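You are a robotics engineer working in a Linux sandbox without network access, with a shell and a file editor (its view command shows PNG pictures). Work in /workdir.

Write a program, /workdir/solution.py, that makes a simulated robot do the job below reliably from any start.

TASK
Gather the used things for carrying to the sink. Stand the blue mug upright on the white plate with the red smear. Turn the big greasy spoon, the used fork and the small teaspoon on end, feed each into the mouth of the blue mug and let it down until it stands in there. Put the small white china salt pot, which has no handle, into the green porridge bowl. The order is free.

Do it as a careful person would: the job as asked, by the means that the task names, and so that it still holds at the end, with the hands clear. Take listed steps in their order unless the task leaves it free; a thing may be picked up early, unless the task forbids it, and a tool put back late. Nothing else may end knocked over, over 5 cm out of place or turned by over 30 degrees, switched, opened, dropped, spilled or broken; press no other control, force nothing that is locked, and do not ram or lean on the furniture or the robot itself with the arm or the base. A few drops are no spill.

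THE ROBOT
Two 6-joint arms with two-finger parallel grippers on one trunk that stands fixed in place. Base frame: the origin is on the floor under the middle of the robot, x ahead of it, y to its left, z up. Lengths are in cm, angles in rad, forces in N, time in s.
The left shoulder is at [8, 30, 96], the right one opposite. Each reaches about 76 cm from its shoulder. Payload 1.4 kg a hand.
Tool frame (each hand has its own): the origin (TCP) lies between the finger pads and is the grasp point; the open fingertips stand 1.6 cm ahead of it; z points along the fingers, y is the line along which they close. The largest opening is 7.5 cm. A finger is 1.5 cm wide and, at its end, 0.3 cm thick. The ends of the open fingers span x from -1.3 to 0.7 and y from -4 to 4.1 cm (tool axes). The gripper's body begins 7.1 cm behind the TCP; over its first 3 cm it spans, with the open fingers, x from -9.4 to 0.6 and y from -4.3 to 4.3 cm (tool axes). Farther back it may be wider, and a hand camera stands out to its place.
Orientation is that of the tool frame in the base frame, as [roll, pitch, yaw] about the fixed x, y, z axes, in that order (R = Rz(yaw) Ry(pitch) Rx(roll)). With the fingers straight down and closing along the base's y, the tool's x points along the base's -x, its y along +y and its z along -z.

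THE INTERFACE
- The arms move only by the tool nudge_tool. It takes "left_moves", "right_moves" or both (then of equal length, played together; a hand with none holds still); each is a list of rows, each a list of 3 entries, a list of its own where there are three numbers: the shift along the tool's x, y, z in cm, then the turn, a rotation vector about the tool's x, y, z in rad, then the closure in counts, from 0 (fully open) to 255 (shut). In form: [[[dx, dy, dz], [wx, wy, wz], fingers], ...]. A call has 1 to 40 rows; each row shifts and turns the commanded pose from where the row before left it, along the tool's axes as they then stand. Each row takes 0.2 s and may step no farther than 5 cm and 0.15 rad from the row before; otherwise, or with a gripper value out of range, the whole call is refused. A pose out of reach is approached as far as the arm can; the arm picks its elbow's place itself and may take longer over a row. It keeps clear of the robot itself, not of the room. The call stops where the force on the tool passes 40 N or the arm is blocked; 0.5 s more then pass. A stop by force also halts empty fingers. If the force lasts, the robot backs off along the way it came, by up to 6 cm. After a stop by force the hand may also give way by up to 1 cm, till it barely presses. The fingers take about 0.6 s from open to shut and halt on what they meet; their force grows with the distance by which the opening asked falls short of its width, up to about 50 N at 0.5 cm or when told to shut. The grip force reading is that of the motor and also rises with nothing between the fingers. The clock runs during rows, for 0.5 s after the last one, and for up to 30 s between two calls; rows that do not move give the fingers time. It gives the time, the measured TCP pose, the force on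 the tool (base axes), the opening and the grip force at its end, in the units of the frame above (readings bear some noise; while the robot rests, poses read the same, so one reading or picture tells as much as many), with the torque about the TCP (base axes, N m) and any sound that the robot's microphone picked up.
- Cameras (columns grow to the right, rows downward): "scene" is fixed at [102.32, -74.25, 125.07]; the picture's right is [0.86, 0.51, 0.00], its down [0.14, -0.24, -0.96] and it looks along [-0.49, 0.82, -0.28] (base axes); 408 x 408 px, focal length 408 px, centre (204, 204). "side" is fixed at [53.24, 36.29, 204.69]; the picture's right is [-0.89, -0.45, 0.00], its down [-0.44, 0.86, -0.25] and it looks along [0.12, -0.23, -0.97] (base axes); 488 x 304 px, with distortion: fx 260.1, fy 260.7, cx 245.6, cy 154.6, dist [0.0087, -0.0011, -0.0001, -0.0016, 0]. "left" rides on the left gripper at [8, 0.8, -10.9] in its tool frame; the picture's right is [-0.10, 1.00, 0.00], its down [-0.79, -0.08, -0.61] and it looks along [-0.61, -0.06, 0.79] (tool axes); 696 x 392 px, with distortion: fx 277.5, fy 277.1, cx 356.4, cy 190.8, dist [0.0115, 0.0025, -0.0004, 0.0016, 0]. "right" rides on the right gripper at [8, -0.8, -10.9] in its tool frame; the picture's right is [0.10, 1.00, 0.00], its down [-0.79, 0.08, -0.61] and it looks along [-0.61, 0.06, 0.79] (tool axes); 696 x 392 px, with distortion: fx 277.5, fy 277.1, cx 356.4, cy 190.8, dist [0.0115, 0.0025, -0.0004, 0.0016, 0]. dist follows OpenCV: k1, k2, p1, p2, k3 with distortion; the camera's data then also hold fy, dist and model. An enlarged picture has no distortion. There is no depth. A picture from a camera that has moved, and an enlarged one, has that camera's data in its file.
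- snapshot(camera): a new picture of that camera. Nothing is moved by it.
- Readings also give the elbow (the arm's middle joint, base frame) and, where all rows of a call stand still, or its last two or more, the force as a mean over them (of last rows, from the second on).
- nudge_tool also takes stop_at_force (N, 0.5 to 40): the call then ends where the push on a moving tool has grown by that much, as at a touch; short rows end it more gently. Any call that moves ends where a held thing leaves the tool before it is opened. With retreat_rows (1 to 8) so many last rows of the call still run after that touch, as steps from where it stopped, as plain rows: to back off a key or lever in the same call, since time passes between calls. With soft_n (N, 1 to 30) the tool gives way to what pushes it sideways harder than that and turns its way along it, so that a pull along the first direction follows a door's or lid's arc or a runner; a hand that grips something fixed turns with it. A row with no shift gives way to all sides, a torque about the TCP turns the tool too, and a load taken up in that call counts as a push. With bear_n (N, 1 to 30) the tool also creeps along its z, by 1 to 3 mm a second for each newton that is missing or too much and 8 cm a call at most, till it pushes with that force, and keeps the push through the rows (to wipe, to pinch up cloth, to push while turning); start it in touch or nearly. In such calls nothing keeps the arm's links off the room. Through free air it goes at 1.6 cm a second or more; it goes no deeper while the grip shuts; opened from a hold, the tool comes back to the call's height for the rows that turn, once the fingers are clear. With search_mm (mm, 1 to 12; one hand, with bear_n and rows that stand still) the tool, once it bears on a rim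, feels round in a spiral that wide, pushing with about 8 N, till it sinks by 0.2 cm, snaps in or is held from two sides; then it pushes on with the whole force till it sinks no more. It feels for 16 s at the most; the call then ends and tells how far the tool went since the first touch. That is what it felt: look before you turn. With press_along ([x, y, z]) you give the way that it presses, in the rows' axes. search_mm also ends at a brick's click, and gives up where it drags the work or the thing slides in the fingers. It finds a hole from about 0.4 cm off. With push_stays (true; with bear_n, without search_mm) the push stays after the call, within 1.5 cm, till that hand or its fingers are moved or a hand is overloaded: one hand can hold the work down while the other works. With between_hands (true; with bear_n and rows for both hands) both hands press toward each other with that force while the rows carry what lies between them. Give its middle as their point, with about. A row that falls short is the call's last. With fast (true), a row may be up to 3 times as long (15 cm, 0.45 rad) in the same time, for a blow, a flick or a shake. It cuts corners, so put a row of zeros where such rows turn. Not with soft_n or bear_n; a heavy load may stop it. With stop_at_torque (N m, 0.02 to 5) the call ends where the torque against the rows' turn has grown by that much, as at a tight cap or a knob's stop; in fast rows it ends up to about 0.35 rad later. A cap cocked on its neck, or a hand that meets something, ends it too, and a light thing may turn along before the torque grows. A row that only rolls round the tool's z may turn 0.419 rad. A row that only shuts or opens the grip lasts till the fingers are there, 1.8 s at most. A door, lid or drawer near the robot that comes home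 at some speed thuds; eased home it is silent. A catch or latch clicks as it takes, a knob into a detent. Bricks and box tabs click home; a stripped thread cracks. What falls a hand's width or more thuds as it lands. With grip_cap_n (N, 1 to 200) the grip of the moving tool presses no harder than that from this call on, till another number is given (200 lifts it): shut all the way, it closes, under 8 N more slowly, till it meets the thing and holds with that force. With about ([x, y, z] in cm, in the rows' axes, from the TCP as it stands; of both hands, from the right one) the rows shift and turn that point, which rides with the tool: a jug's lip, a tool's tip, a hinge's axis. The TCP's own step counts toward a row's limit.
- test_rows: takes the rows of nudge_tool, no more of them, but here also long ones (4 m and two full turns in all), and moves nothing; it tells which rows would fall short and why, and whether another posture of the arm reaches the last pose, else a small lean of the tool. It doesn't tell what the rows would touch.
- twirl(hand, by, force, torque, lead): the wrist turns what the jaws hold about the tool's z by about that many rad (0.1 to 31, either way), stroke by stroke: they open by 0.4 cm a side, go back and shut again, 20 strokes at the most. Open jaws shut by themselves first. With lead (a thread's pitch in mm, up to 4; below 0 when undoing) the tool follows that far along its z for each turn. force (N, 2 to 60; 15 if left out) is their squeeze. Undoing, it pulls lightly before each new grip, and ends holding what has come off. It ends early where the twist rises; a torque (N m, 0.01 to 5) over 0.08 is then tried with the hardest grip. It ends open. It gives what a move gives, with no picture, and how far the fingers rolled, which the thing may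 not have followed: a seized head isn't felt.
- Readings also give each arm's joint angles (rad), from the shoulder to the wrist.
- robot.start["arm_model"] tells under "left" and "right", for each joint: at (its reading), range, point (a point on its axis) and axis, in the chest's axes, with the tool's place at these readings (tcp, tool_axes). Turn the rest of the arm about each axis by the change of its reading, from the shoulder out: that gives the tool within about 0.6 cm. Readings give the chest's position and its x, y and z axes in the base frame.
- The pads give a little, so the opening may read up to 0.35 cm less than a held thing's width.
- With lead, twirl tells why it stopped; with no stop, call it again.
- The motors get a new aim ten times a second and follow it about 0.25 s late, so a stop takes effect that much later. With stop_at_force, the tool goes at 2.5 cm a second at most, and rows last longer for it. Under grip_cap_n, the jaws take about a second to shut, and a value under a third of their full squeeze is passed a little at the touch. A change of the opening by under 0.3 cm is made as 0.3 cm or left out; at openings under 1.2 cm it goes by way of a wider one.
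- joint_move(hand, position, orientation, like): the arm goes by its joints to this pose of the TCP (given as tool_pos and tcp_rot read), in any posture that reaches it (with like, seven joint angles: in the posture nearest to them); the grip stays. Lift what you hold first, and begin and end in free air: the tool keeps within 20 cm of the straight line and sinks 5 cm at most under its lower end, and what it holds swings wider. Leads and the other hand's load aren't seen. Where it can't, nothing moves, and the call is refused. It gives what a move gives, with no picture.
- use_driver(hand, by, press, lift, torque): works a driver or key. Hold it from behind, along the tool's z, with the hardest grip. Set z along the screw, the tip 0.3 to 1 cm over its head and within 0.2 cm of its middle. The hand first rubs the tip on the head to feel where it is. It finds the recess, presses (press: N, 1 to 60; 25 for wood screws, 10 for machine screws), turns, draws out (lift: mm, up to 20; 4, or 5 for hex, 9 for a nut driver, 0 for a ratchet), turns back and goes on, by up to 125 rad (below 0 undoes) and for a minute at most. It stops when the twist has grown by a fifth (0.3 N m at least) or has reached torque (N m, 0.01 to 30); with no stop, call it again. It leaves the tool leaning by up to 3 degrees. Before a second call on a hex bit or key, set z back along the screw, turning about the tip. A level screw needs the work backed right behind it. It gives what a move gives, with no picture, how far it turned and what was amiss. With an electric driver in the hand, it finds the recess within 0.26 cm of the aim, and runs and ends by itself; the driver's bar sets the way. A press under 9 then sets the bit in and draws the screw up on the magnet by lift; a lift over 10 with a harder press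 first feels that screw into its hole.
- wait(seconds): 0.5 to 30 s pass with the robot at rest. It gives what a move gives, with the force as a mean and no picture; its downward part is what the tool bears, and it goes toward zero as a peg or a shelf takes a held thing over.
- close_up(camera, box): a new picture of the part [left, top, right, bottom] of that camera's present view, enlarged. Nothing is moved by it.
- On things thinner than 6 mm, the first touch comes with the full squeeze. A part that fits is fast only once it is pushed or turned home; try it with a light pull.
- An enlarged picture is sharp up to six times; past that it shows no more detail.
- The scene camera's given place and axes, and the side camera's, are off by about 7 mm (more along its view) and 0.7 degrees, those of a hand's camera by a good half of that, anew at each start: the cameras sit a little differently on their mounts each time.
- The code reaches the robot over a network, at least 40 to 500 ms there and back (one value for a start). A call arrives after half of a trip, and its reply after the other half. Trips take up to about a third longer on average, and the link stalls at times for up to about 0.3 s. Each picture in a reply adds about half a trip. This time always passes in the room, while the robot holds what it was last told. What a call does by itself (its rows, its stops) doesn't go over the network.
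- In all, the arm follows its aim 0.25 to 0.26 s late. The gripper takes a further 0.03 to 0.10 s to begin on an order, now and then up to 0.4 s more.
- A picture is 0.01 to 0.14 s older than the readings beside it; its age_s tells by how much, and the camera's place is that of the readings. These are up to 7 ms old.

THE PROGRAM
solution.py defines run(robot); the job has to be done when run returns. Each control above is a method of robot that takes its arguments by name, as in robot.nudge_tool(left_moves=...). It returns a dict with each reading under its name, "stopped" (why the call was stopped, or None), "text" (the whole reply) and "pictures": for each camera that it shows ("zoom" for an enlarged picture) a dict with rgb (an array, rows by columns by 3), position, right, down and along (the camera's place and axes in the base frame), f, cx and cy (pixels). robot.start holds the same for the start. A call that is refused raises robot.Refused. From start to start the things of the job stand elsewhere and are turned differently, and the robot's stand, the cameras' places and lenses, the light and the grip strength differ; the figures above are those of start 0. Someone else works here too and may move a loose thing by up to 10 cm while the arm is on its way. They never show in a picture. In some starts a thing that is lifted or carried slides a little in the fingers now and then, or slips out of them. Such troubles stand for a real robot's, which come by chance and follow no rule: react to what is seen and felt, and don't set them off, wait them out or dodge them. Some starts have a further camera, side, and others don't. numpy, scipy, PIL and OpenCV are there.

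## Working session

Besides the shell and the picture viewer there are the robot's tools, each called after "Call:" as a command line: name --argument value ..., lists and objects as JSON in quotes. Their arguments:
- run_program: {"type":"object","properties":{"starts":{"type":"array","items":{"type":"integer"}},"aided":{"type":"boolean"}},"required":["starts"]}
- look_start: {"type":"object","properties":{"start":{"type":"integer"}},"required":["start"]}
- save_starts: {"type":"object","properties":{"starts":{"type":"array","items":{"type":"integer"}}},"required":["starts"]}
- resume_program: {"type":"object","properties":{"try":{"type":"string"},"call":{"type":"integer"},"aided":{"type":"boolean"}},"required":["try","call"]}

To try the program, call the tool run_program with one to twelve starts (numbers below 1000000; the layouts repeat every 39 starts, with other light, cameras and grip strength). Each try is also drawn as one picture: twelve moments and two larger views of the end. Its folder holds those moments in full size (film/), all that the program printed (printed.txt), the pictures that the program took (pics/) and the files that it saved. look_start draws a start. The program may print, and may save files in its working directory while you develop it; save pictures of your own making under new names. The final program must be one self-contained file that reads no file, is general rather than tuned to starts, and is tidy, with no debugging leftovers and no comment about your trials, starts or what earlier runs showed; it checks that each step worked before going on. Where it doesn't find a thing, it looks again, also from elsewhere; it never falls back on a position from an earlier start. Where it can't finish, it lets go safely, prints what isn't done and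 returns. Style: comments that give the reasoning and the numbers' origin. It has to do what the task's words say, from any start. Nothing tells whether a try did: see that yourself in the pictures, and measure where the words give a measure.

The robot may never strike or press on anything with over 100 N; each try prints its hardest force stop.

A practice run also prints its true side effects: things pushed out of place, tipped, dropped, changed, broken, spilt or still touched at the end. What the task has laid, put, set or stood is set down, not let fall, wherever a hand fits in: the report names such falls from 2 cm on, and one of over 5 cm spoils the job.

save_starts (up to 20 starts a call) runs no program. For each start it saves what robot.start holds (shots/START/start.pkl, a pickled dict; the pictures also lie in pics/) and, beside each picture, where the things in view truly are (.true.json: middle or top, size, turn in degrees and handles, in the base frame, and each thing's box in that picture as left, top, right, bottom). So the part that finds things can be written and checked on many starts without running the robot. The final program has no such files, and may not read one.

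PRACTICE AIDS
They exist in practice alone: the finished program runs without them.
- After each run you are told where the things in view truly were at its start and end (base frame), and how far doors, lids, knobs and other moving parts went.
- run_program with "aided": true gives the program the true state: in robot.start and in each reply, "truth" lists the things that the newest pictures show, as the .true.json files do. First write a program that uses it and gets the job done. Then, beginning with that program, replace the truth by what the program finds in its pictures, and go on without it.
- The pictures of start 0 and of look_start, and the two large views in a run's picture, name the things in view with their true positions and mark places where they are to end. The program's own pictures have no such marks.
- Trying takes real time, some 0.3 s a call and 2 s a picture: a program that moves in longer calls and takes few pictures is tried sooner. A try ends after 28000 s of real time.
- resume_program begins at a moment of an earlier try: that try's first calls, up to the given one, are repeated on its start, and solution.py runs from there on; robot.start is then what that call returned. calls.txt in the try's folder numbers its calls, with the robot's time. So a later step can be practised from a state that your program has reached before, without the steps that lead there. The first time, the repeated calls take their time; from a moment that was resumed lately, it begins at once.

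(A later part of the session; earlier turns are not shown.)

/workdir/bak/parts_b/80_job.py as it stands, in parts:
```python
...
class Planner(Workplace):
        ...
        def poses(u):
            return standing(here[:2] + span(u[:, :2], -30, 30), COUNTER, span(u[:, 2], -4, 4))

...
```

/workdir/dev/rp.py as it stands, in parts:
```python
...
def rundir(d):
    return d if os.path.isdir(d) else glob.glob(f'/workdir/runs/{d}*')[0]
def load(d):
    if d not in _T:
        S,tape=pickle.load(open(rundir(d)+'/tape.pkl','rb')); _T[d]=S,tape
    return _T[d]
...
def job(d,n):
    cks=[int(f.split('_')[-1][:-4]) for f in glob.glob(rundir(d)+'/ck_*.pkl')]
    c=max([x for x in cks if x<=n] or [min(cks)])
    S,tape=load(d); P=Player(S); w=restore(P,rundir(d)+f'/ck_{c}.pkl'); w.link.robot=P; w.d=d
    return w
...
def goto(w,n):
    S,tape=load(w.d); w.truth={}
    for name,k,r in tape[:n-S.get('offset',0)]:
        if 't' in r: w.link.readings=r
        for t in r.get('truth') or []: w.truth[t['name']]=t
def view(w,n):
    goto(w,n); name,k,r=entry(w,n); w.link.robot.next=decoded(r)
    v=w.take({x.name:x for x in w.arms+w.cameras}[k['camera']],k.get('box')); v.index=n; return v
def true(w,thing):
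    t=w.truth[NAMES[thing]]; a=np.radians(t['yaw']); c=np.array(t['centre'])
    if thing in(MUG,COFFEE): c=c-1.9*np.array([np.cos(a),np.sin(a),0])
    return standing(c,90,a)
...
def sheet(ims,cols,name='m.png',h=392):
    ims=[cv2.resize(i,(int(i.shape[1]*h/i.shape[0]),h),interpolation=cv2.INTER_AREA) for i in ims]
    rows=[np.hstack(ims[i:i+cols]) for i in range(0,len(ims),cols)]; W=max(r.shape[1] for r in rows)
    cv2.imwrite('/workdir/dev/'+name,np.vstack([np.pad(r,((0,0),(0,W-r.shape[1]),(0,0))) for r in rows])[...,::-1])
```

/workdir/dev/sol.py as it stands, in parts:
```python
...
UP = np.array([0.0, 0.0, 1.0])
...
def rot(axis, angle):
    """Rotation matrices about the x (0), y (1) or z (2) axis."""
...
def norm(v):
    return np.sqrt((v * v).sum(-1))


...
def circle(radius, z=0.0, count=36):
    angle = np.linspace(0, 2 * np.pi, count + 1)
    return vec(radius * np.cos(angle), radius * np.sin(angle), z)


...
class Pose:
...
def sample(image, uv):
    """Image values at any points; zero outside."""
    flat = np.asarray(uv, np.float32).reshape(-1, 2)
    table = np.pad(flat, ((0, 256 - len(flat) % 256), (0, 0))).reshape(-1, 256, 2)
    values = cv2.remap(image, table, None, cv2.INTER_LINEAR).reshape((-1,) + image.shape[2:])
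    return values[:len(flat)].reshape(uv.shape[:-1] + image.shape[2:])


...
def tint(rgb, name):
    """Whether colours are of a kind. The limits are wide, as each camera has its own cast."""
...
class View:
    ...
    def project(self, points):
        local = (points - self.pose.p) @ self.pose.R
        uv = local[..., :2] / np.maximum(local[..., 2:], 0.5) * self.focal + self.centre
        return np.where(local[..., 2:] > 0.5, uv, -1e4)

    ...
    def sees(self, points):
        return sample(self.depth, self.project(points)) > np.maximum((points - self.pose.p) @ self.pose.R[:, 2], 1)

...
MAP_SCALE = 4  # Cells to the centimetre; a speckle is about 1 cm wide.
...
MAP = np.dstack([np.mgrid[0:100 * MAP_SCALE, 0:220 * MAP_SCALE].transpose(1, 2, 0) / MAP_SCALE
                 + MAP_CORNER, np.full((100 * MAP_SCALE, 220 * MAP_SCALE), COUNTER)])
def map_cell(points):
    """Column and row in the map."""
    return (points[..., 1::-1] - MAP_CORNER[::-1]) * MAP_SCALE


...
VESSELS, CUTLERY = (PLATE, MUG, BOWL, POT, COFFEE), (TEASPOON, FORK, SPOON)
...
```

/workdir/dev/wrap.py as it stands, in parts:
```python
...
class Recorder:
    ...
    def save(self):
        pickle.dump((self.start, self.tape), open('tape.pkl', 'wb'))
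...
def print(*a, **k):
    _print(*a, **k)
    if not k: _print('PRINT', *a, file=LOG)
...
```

```bash
cd /workdir; python3 - <<'E'
import json
for c in ('side','scene'):
    d=json.load(open('shots/0/pics/000_%s.true.json'%c))
    for t in (d if isinstance(d,list) else d.get('things',d)): print(c,t)
E
python3 -c "
from PIL import Image
a=Image.open('/workdir/shots/0/pics/000_scene.png').resize((816,816),Image.LANCZOS); b=Image.open('/workdir/shots/0/pics/000_side.png').resize((976,608),Image.LANCZOS)
m=Image.new('RGB',(1792,816)); m.paste(a,(0,0)); m.paste(b,(816,0)); m.save('/workdir/dev/m.png')"
```

```text
side {'name': 'used mug', 'centre': [82.9, -24.7, 94.7], 'size': [11.6, 7.8, 9.5], 'yaw': -112.0, 'tilt': 0, 'foot_top_z': [90.0, 99.5], 'handles': [[80.9, -29.6, 95.5]], 'box': [237, 63, 259, 88]}
side {'name': 'used side plate', 'centre': [61.4, 12.7, 91.0], 'size': [20.0, 19.7, 2.0], 'yaw': 90.0, 'tilt': 0, 'foot_top_z': [90.0, 92.0], 'box': [232, 143, 278, 188]}
side {'name': 'greasy spoon', 'centre': [47.8, -11.0, 90.9], 'size': [18.9, 3.9, 1.8], 'yaw': 73.0, 'tilt': 0, 'foot_top_z': [90.0, 91.8], 'handles': [[47.0, -13.5, 90.8]], 'box': [290, 120, 318, 148]}
side {'name': 'mug dirty', 'top': [83.6, -23.0, 90.7], 'size': [5.1, 5.1], 'yaw': -112.0}
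side {'name': 'teaspoon', 'centre': [60.7, -21.6, 90.7], 'size': [14.0, 2.9, 1.4], 'yaw': 33.0, 'tilt': 0, 'foot_top_z': [90.0, 91.4], 'handles': [[59.1, -22.7, 90.7]], 'box': [274, 101, 303, 106]}
side {'name': 'used fork', 'centre': [53.3, 34.3, 91.1], 'size': [19.5, 2.5, 2.2], 'yaw': 110.0, 'tilt': 0, 'foot_top_z': [90.0, 92.2], 'handles': [[54.2, 31.7, 90.7]], 'box': [243, 197, 253, 244]}
side {'name': 'china salt pot', 'centre': [55.0, 52.6, 93.7], 'size': [7.2, 7.0, 7.4], 'yaw': 94.0, 'tilt': 0, 'foot_top_z': [90.0, 97.4], 'box': [215, 251, 233, 270]}
side {'name': 'porridge bowl', 'centre': [79.5, 40.0, 93.4], 'size': [15.0, 14.8, 6.8], 'yaw': -87.0, 'tilt': 0, 'foot_top_z': [90.0, 96.8], 'box': [166, 184, 204, 221]}
side {'name': 'top drawer', 'centre': [67.5, -31.6, 77.4], 'handles': [[43.7, -31.5, 81.4]], 'moves': 'slides', 'axis': [-1.0, 0.0, 0.0], 'now': 0.0, 'shut_open': [0.0, 42.0]}
side {'name': 'dish brush', 'centre': [72.2, -45.0, 92.0], 'size': [25.0, 5.0, 3.9], 'yaw': -86.0, 'tilt': 0, 'foot_top_z': [90.0, 93.9], 'handles': [[71.7, -38.5, 91.3]], 'box': [276, 32, 299, 76]}
side {'name': 'second drawer', 'centre': [67.4, -31.6, 60.9], 'handles': [[43.7, -31.5, 65.2]], 'moves': 'slides', 'axis': [-1.0, 0.0, 0.0], 'now': 0.0, 'shut_open': [0.0, 42.0]}
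side {'name': 'mug of coffee', 'centre': [79.0, 21.5, 94.7], 'size': [11.6, 7.8, 9.5], 'yaw': -120.0, 'tilt': 0, 'foot_top_z': [90.0, 99.5], 'handles': [[76.3, 16.9, 95.5]], 'box': [194, 154, 221, 176]}
side {'name': 'right crockery cupboard door', 'centre': [47.7, 16.5, 49.0], 'handles': [[43.8, 33.2, 77.2]], 'moves': 'turns', 'axis': [0.0, 0.0, 1.0], 'pivot': [47.1, -5.5, 10.4], 'now': 0.0, 'shut_open': [0.0, 90.0]}
scene {'name': 'used mug', 'centre': [82.9, -24.7, 94.7], 'size': [11.6, 7.8, 9.5], 'yaw': -112.0, 'tilt': 0, 'foot_top_z': [90.0, 99.5], 'handles': [[80.9, -29.6, 95.5]], 'box': [238, 262, 310, 345]}
scene {'name': 'used side plate', 'centre': [61.4, 12.7, 91.0], 'size': [20.0, 19.7, 2.0], 'yaw': 90.0, 'tilt': 0, 'foot_top_z': [90.0, 92.0], 'box': [207, 214, 289, 243]}
scene {'name': 'greasy spoon', 'centre': [47.8, -11.0, 90.9], 'size': [18.9, 3.9, 1.8], 'yaw': 73.0, 'tilt': 0, 'foot_top_z': [90.0, 91.8], 'handles': [[47.0, -13.5, 90.8]], 'box': [104, 238, 179, 268]}
scene {'name': 'mug dirty', 'top': [83.6, -23.0, 90.7], 'size': [5.1, 5.1], 'yaw': -112.0}
scene {'name': 'teaspoon', 'centre': [60.7, -21.6, 90.7], 'size': [14.0, 2.9, 1.4], 'yaw': 33.0, 'tilt': 0, 'foot_top_z': [90.0, 91.4], 'handles': [[59.1, -22.7, 90.7]], 'box': [122, 282, 200, 292]}
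scene {'name': 'used fork', 'centre': [53.3, 34.3, 91.1], 'size': [19.5, 2.5, 2.2], 'yaw': 110.0, 'tilt': 0, 'foot_top_z': [90.0, 92.2], 'handles': [[54.2, 31.7, 90.7]], 'box': [250, 194, 260, 214]}
scene {'name': 'china salt pot', 'centre': [55.0, 52.6, 93.7], 'size': [7.2, 7.0, 7.4], 'yaw': 94.0, 'tilt': 0, 'foot_top_z': [90.0, 97.4], 'box': [271, 172, 293, 197]}
scene {'name': 'porridge bowl', 'centre': [79.5, 40.0, 93.4], 'size': [15.0, 14.8, 6.8], 'yaw': -87.0, 'tilt': 0, 'foot_top_z': [90.0, 96.8], 'box': [322, 186, 379, 220]}
scene {'name': 'top drawer', 'centre': [67.5, -31.6, 77.4], 'handles': [[43.7, -31.5, 81.4]], 'moves': 'slides', 'axis': [-1.0, 0.0, 0.0], 'now': 0.0, 'shut_open': [0.0, 42.0]}
scene {'name': 'dish brush', 'centre': [72.2, -45.0, 92.0], 'size': [25.0, 5.0, 3.9], 'yaw': -86.0, 'tilt': 0, 'foot_top_z': [90.0, 93.9], 'handles': [[71.7, -38.5, 91.3]], 'box': [64, 331, 178, 408]}
scene {'name': 'second drawer', 'centre': [67.4, -31.6, 60.9], 'handles': [[43.7, -31.5, 65.2]], 'moves': 'slides', 'axis': [-1.0, 0.0, 0.0], 'now': 0.0, 'shut_open': [0.0, 42.0]}
scene {'name': 'mug of coffee', 'centre': [79.0, 21.5, 94.7], 'size': [11.6, 7.8, 9.5], 'yaw': -120.0, 'tilt': 0, 'foot_top_z': [90.0, 99.5], 'handles': [[76.3, 16.9, 95.5]], 'box': [310, 193, 354, 239]}
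scene {'name': 'right crockery cupboard door', 'centre': [47.7, 16.5, 49.0], 'handles': [[43.8, 33.2, 77.2]], 'moves': 'turns', 'axis': [0.0, 0.0, 1.0], 'pivot': [47.1, -5.5, 10.4], 'now': 0.0, 'shut_open': [0.0, 90.0]}
```

View /workdir/dev/m.png

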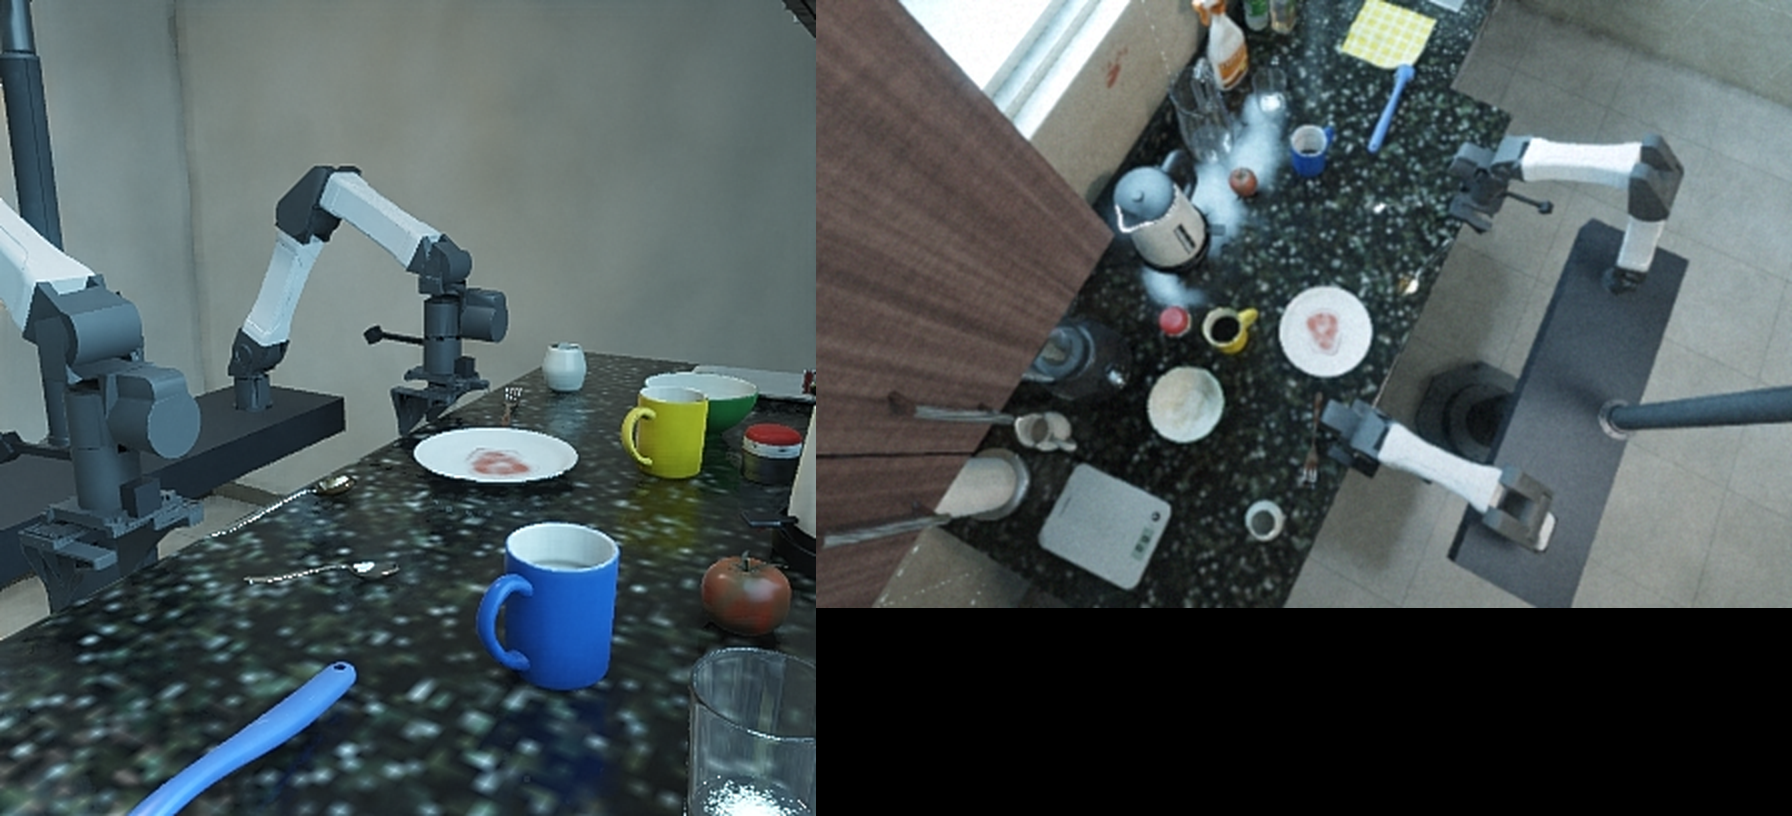

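```bash
cd /workdir; cat dev/rp.py | head -70; sed -n '/^def calibrate/,$p' parts/30_view.py; ls runs | tail -50 | tr '\n' ' '; (cd dev; OMP_NUM_THREADS=1 nohup python3 t_dry.py all 1 > dry1.txt 2>&1 &) 
```

```text
"""offline replay from a checkpoint: at(d, n) gives a Job as at checkpoint <= n and the views since"""
import os,sys,glob,pickle,time
src=open('/workdir/dev/sol.py').read()+open('/workdir/dev/wrap.py').read().replace("open('log.txt', 'w', buffering=1)","open(os.devnull,'w')")
exec(compile(src,'sol.py','exec'))
np.set_printoptions(suppress=True,linewidth=200,precision=2)
_T={}
def rundir(d):
    return d if os.path.isdir(d) else glob.glob(f'/workdir/runs/{d}*')[0]
def load(d):
    if d not in _T:
        S,tape=pickle.load(open(rundir(d)+'/tape.pkl','rb')); _T[d]=S,tape
    return _T[d]
def decoded(r):
    for p in r.get('pictures',{}).values():
        if p['rgb'].ndim<3: p['rgb']=cv2.imdecode(p['rgb'],cv2.IMREAD_COLOR)
    return r
class Player:
    class Refused(Exception): pass
    def __init__(s,S): s.start=S; s.next=None
    def snapshot(s,**k): return s.next
    def close_up(s,**k): return s.next
def job(d,n):
    cks=[int(f.split('_')[-1][:-4]) for f in glob.glob(rundir(d)+'/ck_*.pkl')]
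    c=max([x for x in cks if x<=n] or [min(cks)])
    S,tape=load(d); P=Player(S); w=restore(P,rundir(d)+f'/ck_{c}.pkl'); w.link.robot=P; w.d=d
    return w
def entry(w,n):
    S,tape=load(w.d); return tape[n-1-S.get('offset',0)]
def goto(w,n):
    S,tape=load(w.d); w.truth={}
    for name,k,r in tape[:n-S.get('offset',0)]:
        if 't' in r: w.link.readings=r
        for t in r.get('truth') or []: w.truth[t['name']]=t
def view(w,n):
    goto(w,n); name,k,r=entry(w,n); w.link.robot.next=decoded(r)
    v=w.take({x.name:x for x in w.arms+w.cameras}[k['camera']],k.get('box')); v.index=n; return v
def true(w,thing):
    t=w.truth[NAMES[thing]]; a=np.radians(t['yaw']); c=np.array(t['centre'])
    if thing in(MUG,COFFEE): c=c-1.9*np.array([np.cos(a),np.sin(a),0])
    return standing(c,90,a)
def draw(im,v,segs,col=(255,0,0),k=1):
    for a,b in v.project(segs):
        if abs(a).max()<5000 and abs(b).max()<5000: cv2.line(im,tuple(((a+.5)*k*16-8).astype(int)),tuple(((b+.5)*k*16-8).astype(int)),col,1,cv2.LINE_AA,4)
def overlay(v,items,k=1,mask=True):
    im=cv2.resize(v.rgb,None,fx=k,fy=k,interpolation=cv2.INTER_CUBIC)
    if mask:
        m=cv2.resize(v.free,None,fx=k,fy=k,interpolation=0); im[(m==0)&(cv2.dilate(m,np.ones((3,3)))>0)]=(255,0,255)
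    for th,p,col in items:
        o=th.outline(p.inv()(v.pose.p[None])[0]); s=v.shows(th,p(o.mean(1))); draw(im,v,p(o[s].reshape(-1,3)).reshape(-1,2,3),col,k)
    return im
def sheet(ims,cols,name='m.png',h=392):
    ims=[cv2.resize(i,(int(i.shape[1]*h/i.shape[0]),h),interpolation=cv2.INTER_AREA) for i in ims]
    rows=[np.hstack(ims[i:i+cols]) for i in range(0,len(ims),cols)]; W=max(r.shape[1] for r in rows)
    cv2.imwrite('/workdir/dev/'+name,np.vstack([np.pad(r,((0,0),(0,W-r.shape[1]),(0,0))) for r in rows])[...,::-1])
def calibrate(groups):
    """Fits the errors of arms and cameras so that all views agree about the stone.

    Each group holds the views from one place. The first round has to catch errors of several
    degrees; the later ones match more exactly, on sheets that are by then nearly aligned.
    Gives the matched spots, which are sure to be bare worktop.
    """
    sources = list({group[0].source.name: group[0].source for group in groups}.values())
    sizes = np.concatenate([source.ERROR_SIZE for source in sources])
    cuts = np.cumsum([len(source.ERROR_SIZE) for source in sources])[:-1]

    def spots(errors):
        for source, error in zip(sources, np.split(errors * sizes, cuts)):
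            source.set_error(error)
        for group in groups:
            group[0].locate()
        sides = []
        for side in zip(*matches):
            eyes = np.concatenate([np.broadcast_to(v.pose.p, rays.shape) for v, rays in side])
            ways = np.concatenate([rays @ v.pose.R.T for v, rays in side])
            sides.append(eyes + ways * (COUNTER - eyes[:, 2:]) / ways[:, 2:])
        return sides

    def misfit(errors):
        # The model is good to some 0.1 cm, and spots of one pair of views err together,
        # hence the larger unit. The root softens wrong matches.
        first, second = spots(errors)
        off = (first - second)[:, :2] / 0.35
        return np.r_[(off / (1 + norm(off)[:, None] ** 2) ** 0.25).ravel(), errors]

    errors = np.concatenate([source.error for source in sources]) / sizes
    for reach in (6.0, 3.0, 1.0):
        sheets = [Sheet(group) for group in groups]
        coarse = np.array([sheet.valid[::8, ::8].ravel() for sheet in sheets], np.float32)
        overlap = coarse @ coarse.T - np.diag(coarse.sum(1))
        pairs = {(max(i, j), min(i, j)) for i, row in enumerate(overlap)
                 for j in np.argsort(-row)[:5] if row[j] > 40}
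        matches = [match_sheets(sheets[i], sheets[j], reach) for i, j in sorted(pairs)]
        matches = [match for match in matches if match]
        if len(matches) < 3:
            raise Setback("the cameras cannot be matched on the worktop")
        errors = least_squares(misfit, errors, max_nfev=12).x
        stone = spots(errors)
        for group in groups:
            for view in group:
                view.locate()
    return stone[0][norm(stone[0] - stone[1]) < 0.3]
003_start1 004_start1 004_start13 005_start1 005_start24 006_start0 006_start22 006_start26 007_start0 007_start22 007_start26 008_start12 008_start26 008_start38 008_start4 008_start7 009_start26 010_start26 011_start26 011_start4 012_start41 012_start49 012_start50 012_start51 012_start61 012_start77 013_start51 014_start0 014_start10 014_start38 016_start100 016_start107 016_start108 016_start110 016_start114 016_start81 016_start84 016_start88 016_start89 016_start90 016_start91 016_start95 
```

```bash
cd /workdir/dev; cat > t_stone.py <<'E'
from rp import *
ims=[]
for d in sys.argv[1:]:
    w=job(d,0); goto(w,200)
    cells = np.ones(MAP.shape[:2], bool)
    cells[tuple(map_cell(w.stone).astype(int).T[::-1])] = False
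    unknown = (ndimage.distance_transform_edt(cells) / MAP_SCALE).astype(np.float32)
    im=cv2.applyColorMap(np.clip(unknown*50,0,255).astype(np.uint8),cv2.COLORMAP_JET)[...,::-1].copy()
    S,tape=load(d); T={t['name']:t for t in S['truth']}
    for n,t in T.items():
        if 'centre' in t and 'size' in t and t['centre'][2]>89:
            P=Pose(t['centre'],rot(2,np.radians(t['yaw'])))(np.array([[1,1,0],[1,-1,0],[-1,-1,0],[-1,1,0]])*np.array(t['size'])/2)
            cv2.polylines(im,[map_cell(P).astype(np.int32)],True,(255,255,255),1)
    ims.append(im); print(im.shape)
sheet(ims,2,h=520)
E
python3 t_stone.py 014_start0 016_start81 016_start84 016_start95
```

```text
(400, 880, 3)
(400, 880, 3)
(400, 880, 3)
(400, 880, 3)
```

View /workdir/dev/m.png

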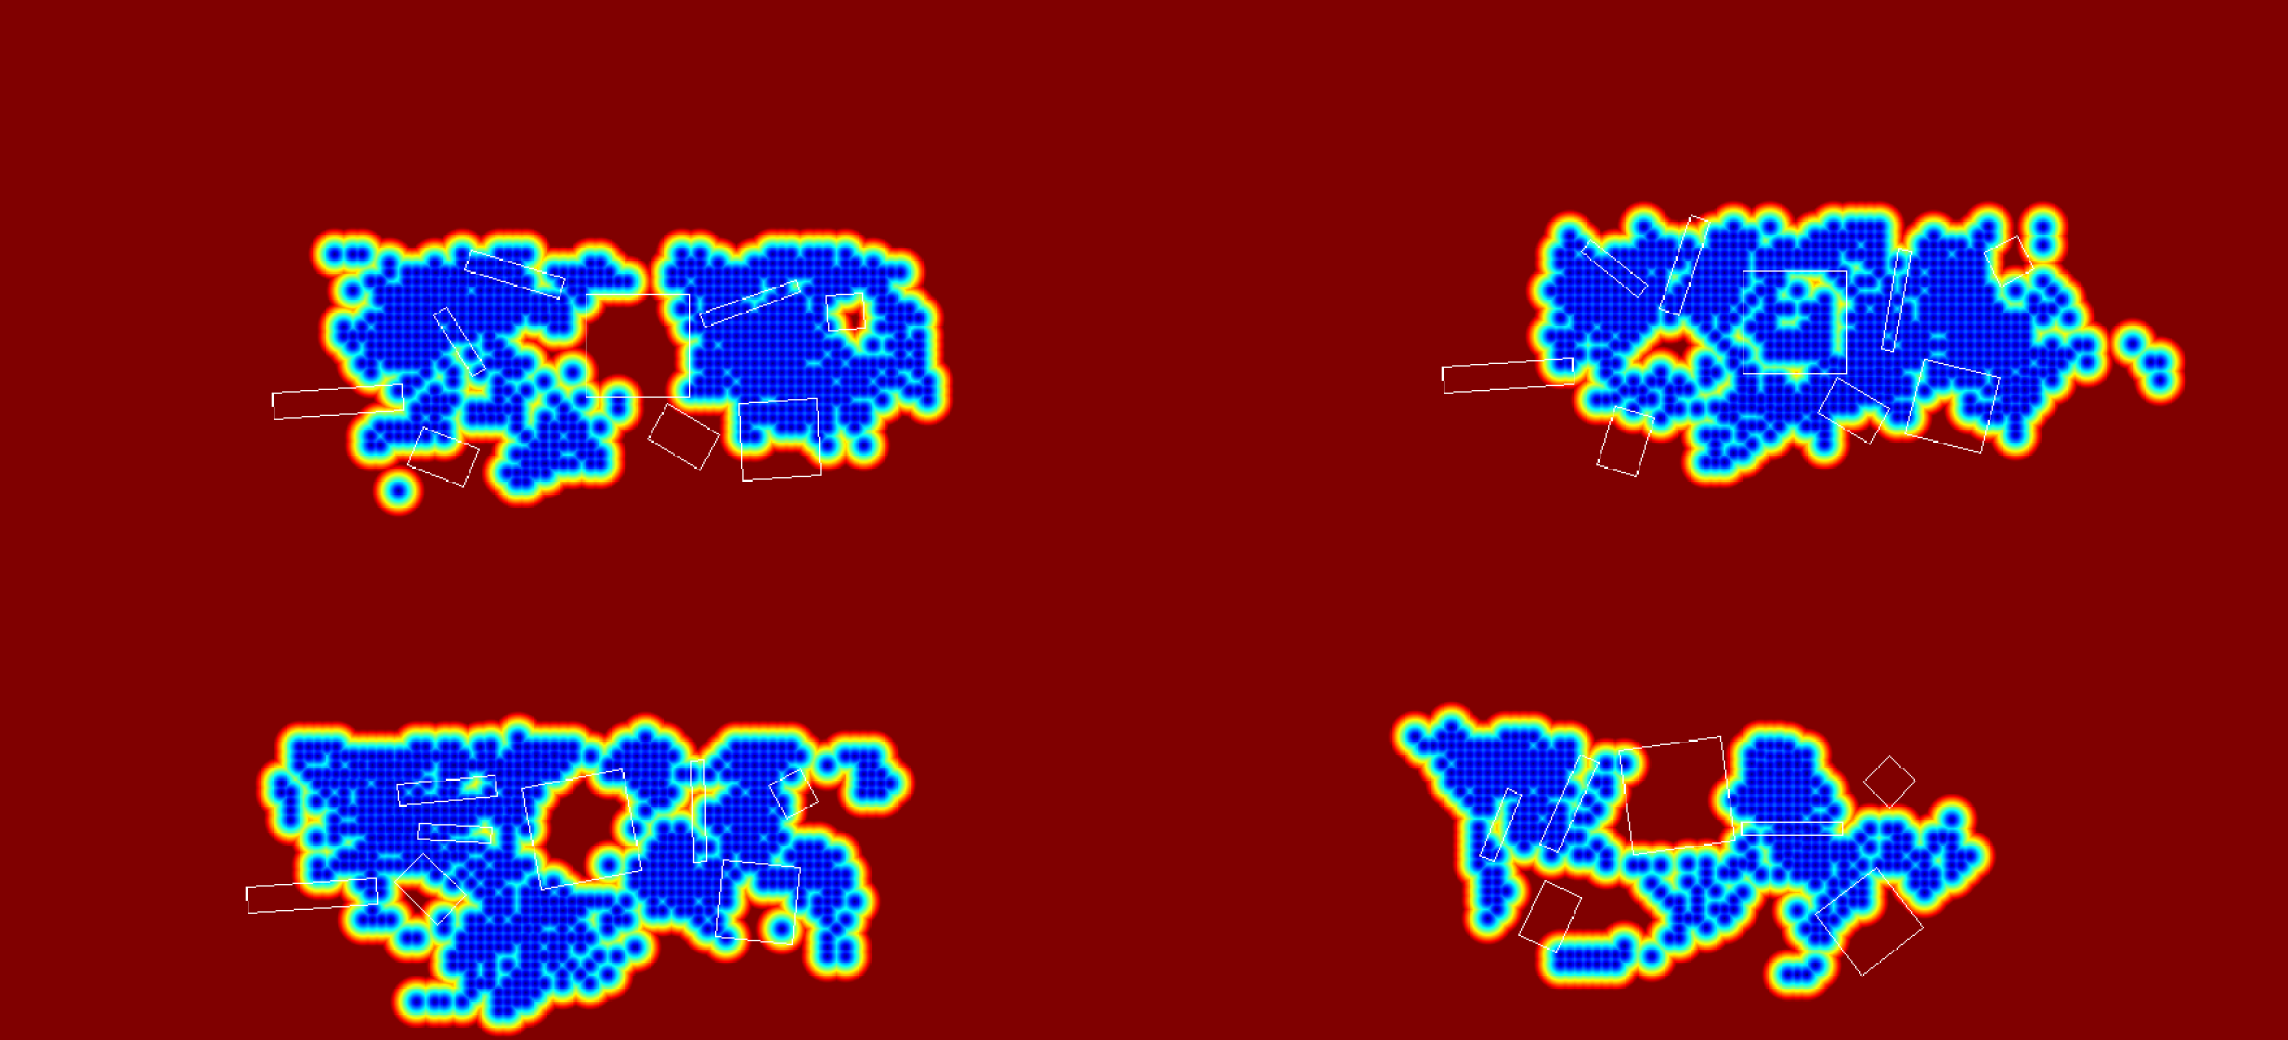

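```bash
cd /workdir; sed -n '1,/^class Sheet/p' parts/30_view.py
```

```text
# --------------------------------------------------------------------------------------------
# Pictures, and fitting outlines to them
# --------------------------------------------------------------------------------------------

def blur(image, sigma):
    return cv2.GaussianBlur(image, (0, 0), sigma)


def sample(image, uv):
    """Image values at any points; zero outside."""
    flat = np.asarray(uv, np.float32).reshape(-1, 2)
    table = np.pad(flat, ((0, 256 - len(flat) % 256), (0, 0))).reshape(-1, 256, 2)
    values = cv2.remap(image, table, None, cv2.INTER_LINEAR).reshape((-1,) + image.shape[2:])
    return values[:len(flat)].reshape(uv.shape[:-1] + image.shape[2:])


def slopes(image):
    return cv2.Sobel(image, -1, 1, 0, scale=0.125), cv2.Sobel(image, -1, 0, 1, scale=0.125)


def edge_field(image):
    """Sharp edges as strength (0 to 1) times cos and sin of twice their direction.

    Steel mirrors whatever is around it, so only its outline is dependable. The stone's
    speckles and its glare are soft: their slope survives a blur, and is taken off. What is
    left of them points every way and so averages to nothing along an outline.
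    """
    image = 16 * np.sqrt(image.astype(np.float32))  # Evens out contrast in light and shade.
    gx, gy = slopes(blur(image, 0.6))
    field = np.dstack([(gy * gy - gx * gx).mean(2), -2 * (gx * gy).mean(2)])
    fine = np.sqrt(norm(field)) + 1e-3
    gx, gy = slopes(blur(image, 2.0))
    sharp = np.maximum(fine - 1.2 * np.sqrt((gx * gx + gy * gy).mean(2)), 0)
    grain = 1.5 + 2 * np.percentile(sharp[::3, ::3], 70)
    return field * (sharp ** 2 / (sharp ** 2 + grain ** 2) / fine ** 2)[..., None]


def tint(rgb, name):
    """Whether colours are of a kind. The limits are wide, as each camera has its own cast."""
    r, g, b = np.moveaxis(rgb.astype(np.float32), -1, 0)
    top, low = np.maximum(np.maximum(r, g), b), np.minimum(np.minimum(r, g), b)
    if name == "blue":
        return (b > 1.8 * r + 10) & (b > 1.25 * g)
    if name == "green":
        return (g > 1.45 * r + 6) & (g > 1.08 * b)
    if name == "yellow":
        return (np.minimum(r, g) > 1.5 * b + 15) & (g > 0.75 * r)
    if name == "red":
        return (r > 1.08 * g) & (r > 1.05 * b) & (g > 50)
    if name == "vivid":
        return (top > 80) & (top > 1.6 * low)
    return (top > 85) & (top < 1.55 * low)  # White china, in light or shade.


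class View:
    """A picture, undistorted, and how deep one can see at each pixel before the robot is in the way."""

    def __init__(self, source, picture):
        self.source, self.given, self.rgb = source, picture_pose(picture), picture["rgb"]
        self.focal = np.array([picture["f"], picture.get("fy", picture["f"])])
        self.centre = np.array([picture["cx"], picture["cy"]]) - 0.5
        self.depth = np.full(self.rgb.shape[:2], 1000, np.float32)
        if "dist" in picture:
            lens = np.r_[np.c_[np.diag(self.focal), self.centre], [[0, 0, 1]]]
            self.rgb, self.depth = (cv2.undistort(image, lens, np.array(picture["dist"], float))
                                    for image in (self.rgb, self.depth))
        self.depth = cv2.erode(self.depth, np.ones((7, 7)), borderValue=0)
        self.vessels = {}  # Where china stood when the picture was taken; it hides things too.
        self.fields = {}
        self.doubt = 0.5  # How far the view may be off sideways, as the working hand has it.
        self.locate()

    @property
    def free(self):
        return (self.depth > 500).astype(np.uint8)

    def locate(self):
        self.pose = self.source.camera_pose(self.given)

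    def project(self, points):
        local = (points - self.pose.p) @ self.pose.R
        uv = local[..., :2] / np.maximum(local[..., 2:], 0.5) * self.focal + self.centre
        return np.where(local[..., 2:] > 0.5, uv, -1e4)

    def rays(self, uv):
        flat = (uv - self.centre) / self.focal
        return vec(flat[..., 0], flat[..., 1], 1)

    def on_level(self, uv, z):
        rays = self.rays(uv) @ self.pose.R.T
        return self.pose.p + rays * (z - self.pose.p[2]) / np.minimum(rays[..., 2:], -1e-3)

    def scale(self, point):
        """Pixels to the centimetre at a point."""
        return self.focal[0] / np.maximum((point - self.pose.p) @ self.pose.R[:, 2], 0.5)

    def may_show(self, points, radius):
        half = np.array(self.rgb.shape[1::-1]) / 2
        return (np.abs(self.project(points) - half) - half).max(-1) < 2 * radius * self.scale(points)

    def sees(self, points):
        return sample(self.depth, self.project(points)) > np.maximum((points - self.pose.p) @ self.pose.R[:, 2], 1)

    def shows(self, thing, points):
        """Like `sees`, but minds the walls of vessels other than the thing itself."""
        way = self.pose.p - points
        rays = points[:, None] + way[:, None] * np.minimum(np.arange(0, 45, 0.7) / norm(way)[:, None], 1)[..., None]
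        seen = self.sees(points)
        for vessel, pose in self.vessels.items():
            if vessel is not thing:
                seen &= ~vessel.crossed_by(pose.inv()(rays))
        return seen

    def hide_hull(self, points, pad):
        uv = np.clip(self.project(points), -1e4, 1e4)
        if uv.min() > -1e4:
            hull = cv2.convexHull(uv.round().astype(np.int32))
            cv2.fillConvexPoly(self.depth, hull, 0)
            cv2.polylines(self.depth, [hull], True, 0, 2 * pad)

    def hide_balls(self, balls):
        drawn, scales = np.full_like(self.depth, 1000), self.scale(balls[:, :3])
        for k in np.argsort(scales):
            uv, size = self.project(balls[k, :3]), scales[k] * (1.1 * balls[k, 3] + 0.45)
            if np.abs(uv).max() < 3000 and size < 400:
                cv2.circle(drawn, uv.round().astype(int).tolist(), int(size), self.focal[0] / scales[k], -1)
        self.depth = np.minimum(self.depth, drawn)

    def field(self, level):
        """The edge field, widened about twofold at each level for a wider capture."""
        if level not in self.fields:
            if level == 0:
                self.fields[0] = edge_field(self.rgb) * (self.depth > 0)[..., None]
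            else:
                self.fields[level] = blur(self.field(0), 0.7 * 2 ** level) * 1.7 ** level
        return self.fields[level]

    def support(self, outline, poses, reach=0.0):
        """How well each piece of an outline lies on an edge, for each of the poses."""
        ends = self.project(poses(outline.reshape(-1, 3))).astype(np.float32)
        first, second = ends[..., 0::2, :], ends[..., 1::2, :]
        dx, dy = np.moveaxis(second - first, -1, 0)
        pixels = reach * self.scale(poses.p.reshape(-1, 3)[0])
        field = sample(self.field(int(np.clip(np.log2(pixels + 1e-3), 0, 4))), (first + second) / 2)
        return (field[..., 0] * (dx * dx - dy * dy) + field[..., 1] * 2 * dx * dy) / (
            dx * dx + dy * dy + 1e-6)


def fit_outline(shape, pose, views, spread, frame=None, finest=0.05):
    """Moves a shape till its outline lies on the views' edges. Gives the pose and its score.

    `spread` says how far to search: three shifts and three turns in `frame`, which is the
    shape's own if not given. Each round tries a cloud of poses on edges that are widened to
    match, then halves the cloud. Where the views leave a choice, the smaller move wins.
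    """
    spread, frame = np.asarray(spread, float), frame or pose
    lever = np.r_[1, 1, 1, [shape.size + norm(pose.p - frame.p)] * 3]
    count = min(50 * 2 ** np.count_nonzero(spread), 1000)
    move, reach = np.zeros(6), (spread * lever).max()
    while True:
        moves = move + RANDOM.uniform(-1, 1, (count, 6)) * np.minimum(spread, reach / lever)
        moves[0] = move
        poses = frame * Pose.of(moves) * (frame.inv() * pose)
        scores = score_outline(shape, poses, views, reach / 4)
        best = (scores - 0.015 * norm(moves / (spread + 1e-9)) ** 2).argmax()
        move, reach = moves[best], 0.55 * reach
        if reach < finest:
            return poses[best], score_outline(shape, poses[[best]], views, finest / 2)[0]


def sightings(shape, pose, views):
    """For each view that shows a shape: the pieces of outline in sight, and their weight.

    Views with more detail count for more, and so do near ones, as their errors matter less.
    """
    for view in views:
        scale = view.scale(pose.p)
        if view.may_show(pose.p, shape.size):
            outline = shape.outline(pose.inv()(view.pose.p[None])[0])
            seen = view.shows(shape, pose(outline.mean(1)))
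            if seen.mean() > 0.15:
                nearness = 80 / (40 + norm(view.pose.p - pose.p))
                yield view, outline[seen], min(scale / 10, 1.5) ** 2 * nearness * seen.mean()


def weighted(scores, weights):
    """A mean in which too little in sight counts against."""
    return sum(score * weight for score, weight in zip(scores, weights)) / max(sum(weights), 0.4)


def score_outline(shape, poses, views, reach=0.0):
    """Mean support over all that the views show of a shape near the first of the poses."""
    seen = list(sightings(shape, poses[0], views))
    return np.zeros(len(poses.p)) + weighted(
        [view.support(outline, poses, reach).mean(-1) for view, outline, _ in seen], [s[2] for s in seen])


def best_supports(shape, pose, views):
    """Outline, support and weight by view. Each may be off by the 0.35 cm that calibration leaves."""
    steps = np.linspace(-0.35, 0.35, 15)
    nudges = vec(*grid(steps, steps), 0)
    for view, outline, weight in sightings(shape, pose, views):
        support = view.support(outline, pose.shifted(nudges @ view.pose.R.T))
        yield outline, support[support.mean(-1).argmax()], weight


def presence(shape, pose, views):
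    """How clearly the views show a shape at a pose."""
    seen = list(best_supports(shape, pose, views))
    return weighted([support.mean() for _, support, _ in seen], [weight for _, _, weight in seen])


def track(shape, pose, views, spread, frame=None):
    """Fits a shape to a few views, and shifts these till they agree about it.

    Calibration can leave a view 1 cm off. A fit to such views would be blurred, or would turn
    the shape to please them all. So each view has its own say on where the shape is, across its
    line of sight, and they are weighed by how clear and how trusted they are.
    """
    pose = fit_outline(shape, pose, views, spread, frame, finest=0.3)[0]
    for width in (1.2, 0.4):
        steps = np.linspace(-width, width, 31)
        nudges, says = vec(*grid(steps, steps), 0), []
        for view, outline, weight in sightings(shape, pose, views):
            shifts = nudges @ view.pose.R.T
            scores = view.support(outline, pose.shifted(shifts), width / 15).mean(-1) - 0.06 * norm(nudges) ** 2
            across = np.eye(3) - np.outer(view.pose.R[:, 2], view.pose.R[:, 2])
            says.append((view, across, shifts[scores.argmax()], min(weight, 1) * (scores.max() / view.doubt) ** 2))
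        mean = np.linalg.solve(0.1 * np.eye(3) + sum(trust * across for _, across, _, trust in says),
                               np.zeros(3) + sum(trust * shift for _, _, shift, trust in says))
        for view, across, shift, _ in says:
            view.pose = view.pose.shifted(across @ mean - shift)
        pose = fit_outline(shape, pose.shifted(mean), views, width / 2 * np.array(spread), frame)[0]
    return pose, presence(shape, pose, views)


# --------------------------------------------------------------------------------------------
# Calibration on the stone's speckles
# --------------------------------------------------------------------------------------------

MAP_SCALE = 4  # Cells to the centimetre; a speckle is about 1 cm wide.
MAP_CORNER = np.array([-5.0, -110.0])  # The map holds all that the arms can reach.
MAP = np.dstack([np.mgrid[0:100 * MAP_SCALE, 0:220 * MAP_SCALE].transpose(1, 2, 0) / MAP_SCALE
                 + MAP_CORNER, np.full((100 * MAP_SCALE, 220 * MAP_SCALE), COUNTER)])


def map_cell(points):
    """Column and row in the map."""
    return (points[..., 1::-1] - MAP_CORNER[::-1]) * MAP_SCALE


class Sheet:
```

```bash
cd /workdir/dev; cat > t_clut.py <<'E'
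from rp import *
ims=[]
for d in sys.argv[1:]:
    w=job(d,0); S,tape=load(d); n=min(int(f.split('_')[-1][:-4]) for f in glob.glob(rundir(d)+'/ck_*.pkl'))
    views=[view(w,i+1) for i in range(n) if tape[i][0] in('snapshot','close_up')][len(w.cameras):]
    spots=w.places+1.8*UP; seen=np.zeros(len(spots)); col=seen.copy(); t=time.time()
    for v in views:
        s=v.sees(spots); seen+=s
        col+=s*sample(cv2.dilate(tint(v.rgb,'vivid').astype(np.float32),np.ones((3,3))),v.project(spots))
    hit=(col>0.7*seen)&(seen>=2); k=spots[hit]
    far=np.min([norm((k-p.p)[:,:2])-th.size for th,p in w.poses.items() if th in VESSELS],0)>1
    im=np.zeros(MAP.shape[:2]+(3,),np.uint8)
    for p,s in zip(map_cell(spots).astype(int),seen): cv2.circle(im,tuple(p),2,(int(min(s*20,120)),)*3,-1)
    for p,f in zip(map_cell(k).astype(int),far): cv2.circle(im,tuple(p),2,(255,0,0) if f else (0,0,255),-1)
    T={t['name']:t for t in S['truth']}
    for n,t in T.items():
        if 'centre' in t and 'size' in t and t['centre'][2]>89:
            P=Pose(t['centre'],rot(2,np.radians(t['yaw'])))(np.array([[1,1,0],[1,-1,0],[-1,-1,0],[-1,1,0]])*np.array(t['size'])/2)
            cv2.polylines(im,[map_cell(P).astype(np.int32)],True,(255,255,255),1)
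    ims.append(im[120:,100:780]); print(d,len(views),far.sum())
sheet(ims,3,h=280)
E
OMP_NUM_THREADS=1 python3 t_clut.py 014_start0 016_start81 016_start84 016_start95 016_start88 016_start89 016_start90 016_start91 016_start100 016_start108 016_start110 016_start114
```

```text
014_start0 19 83
016_start81 20 46
016_start84 21 47
016_start95 15 71
016_start88 15 69
016_start89 20 69
016_start90 23 29
016_start91 19 53
016_start100 21 110
016_start108 19 66
016_start110 20 63
016_start114 14 82
```

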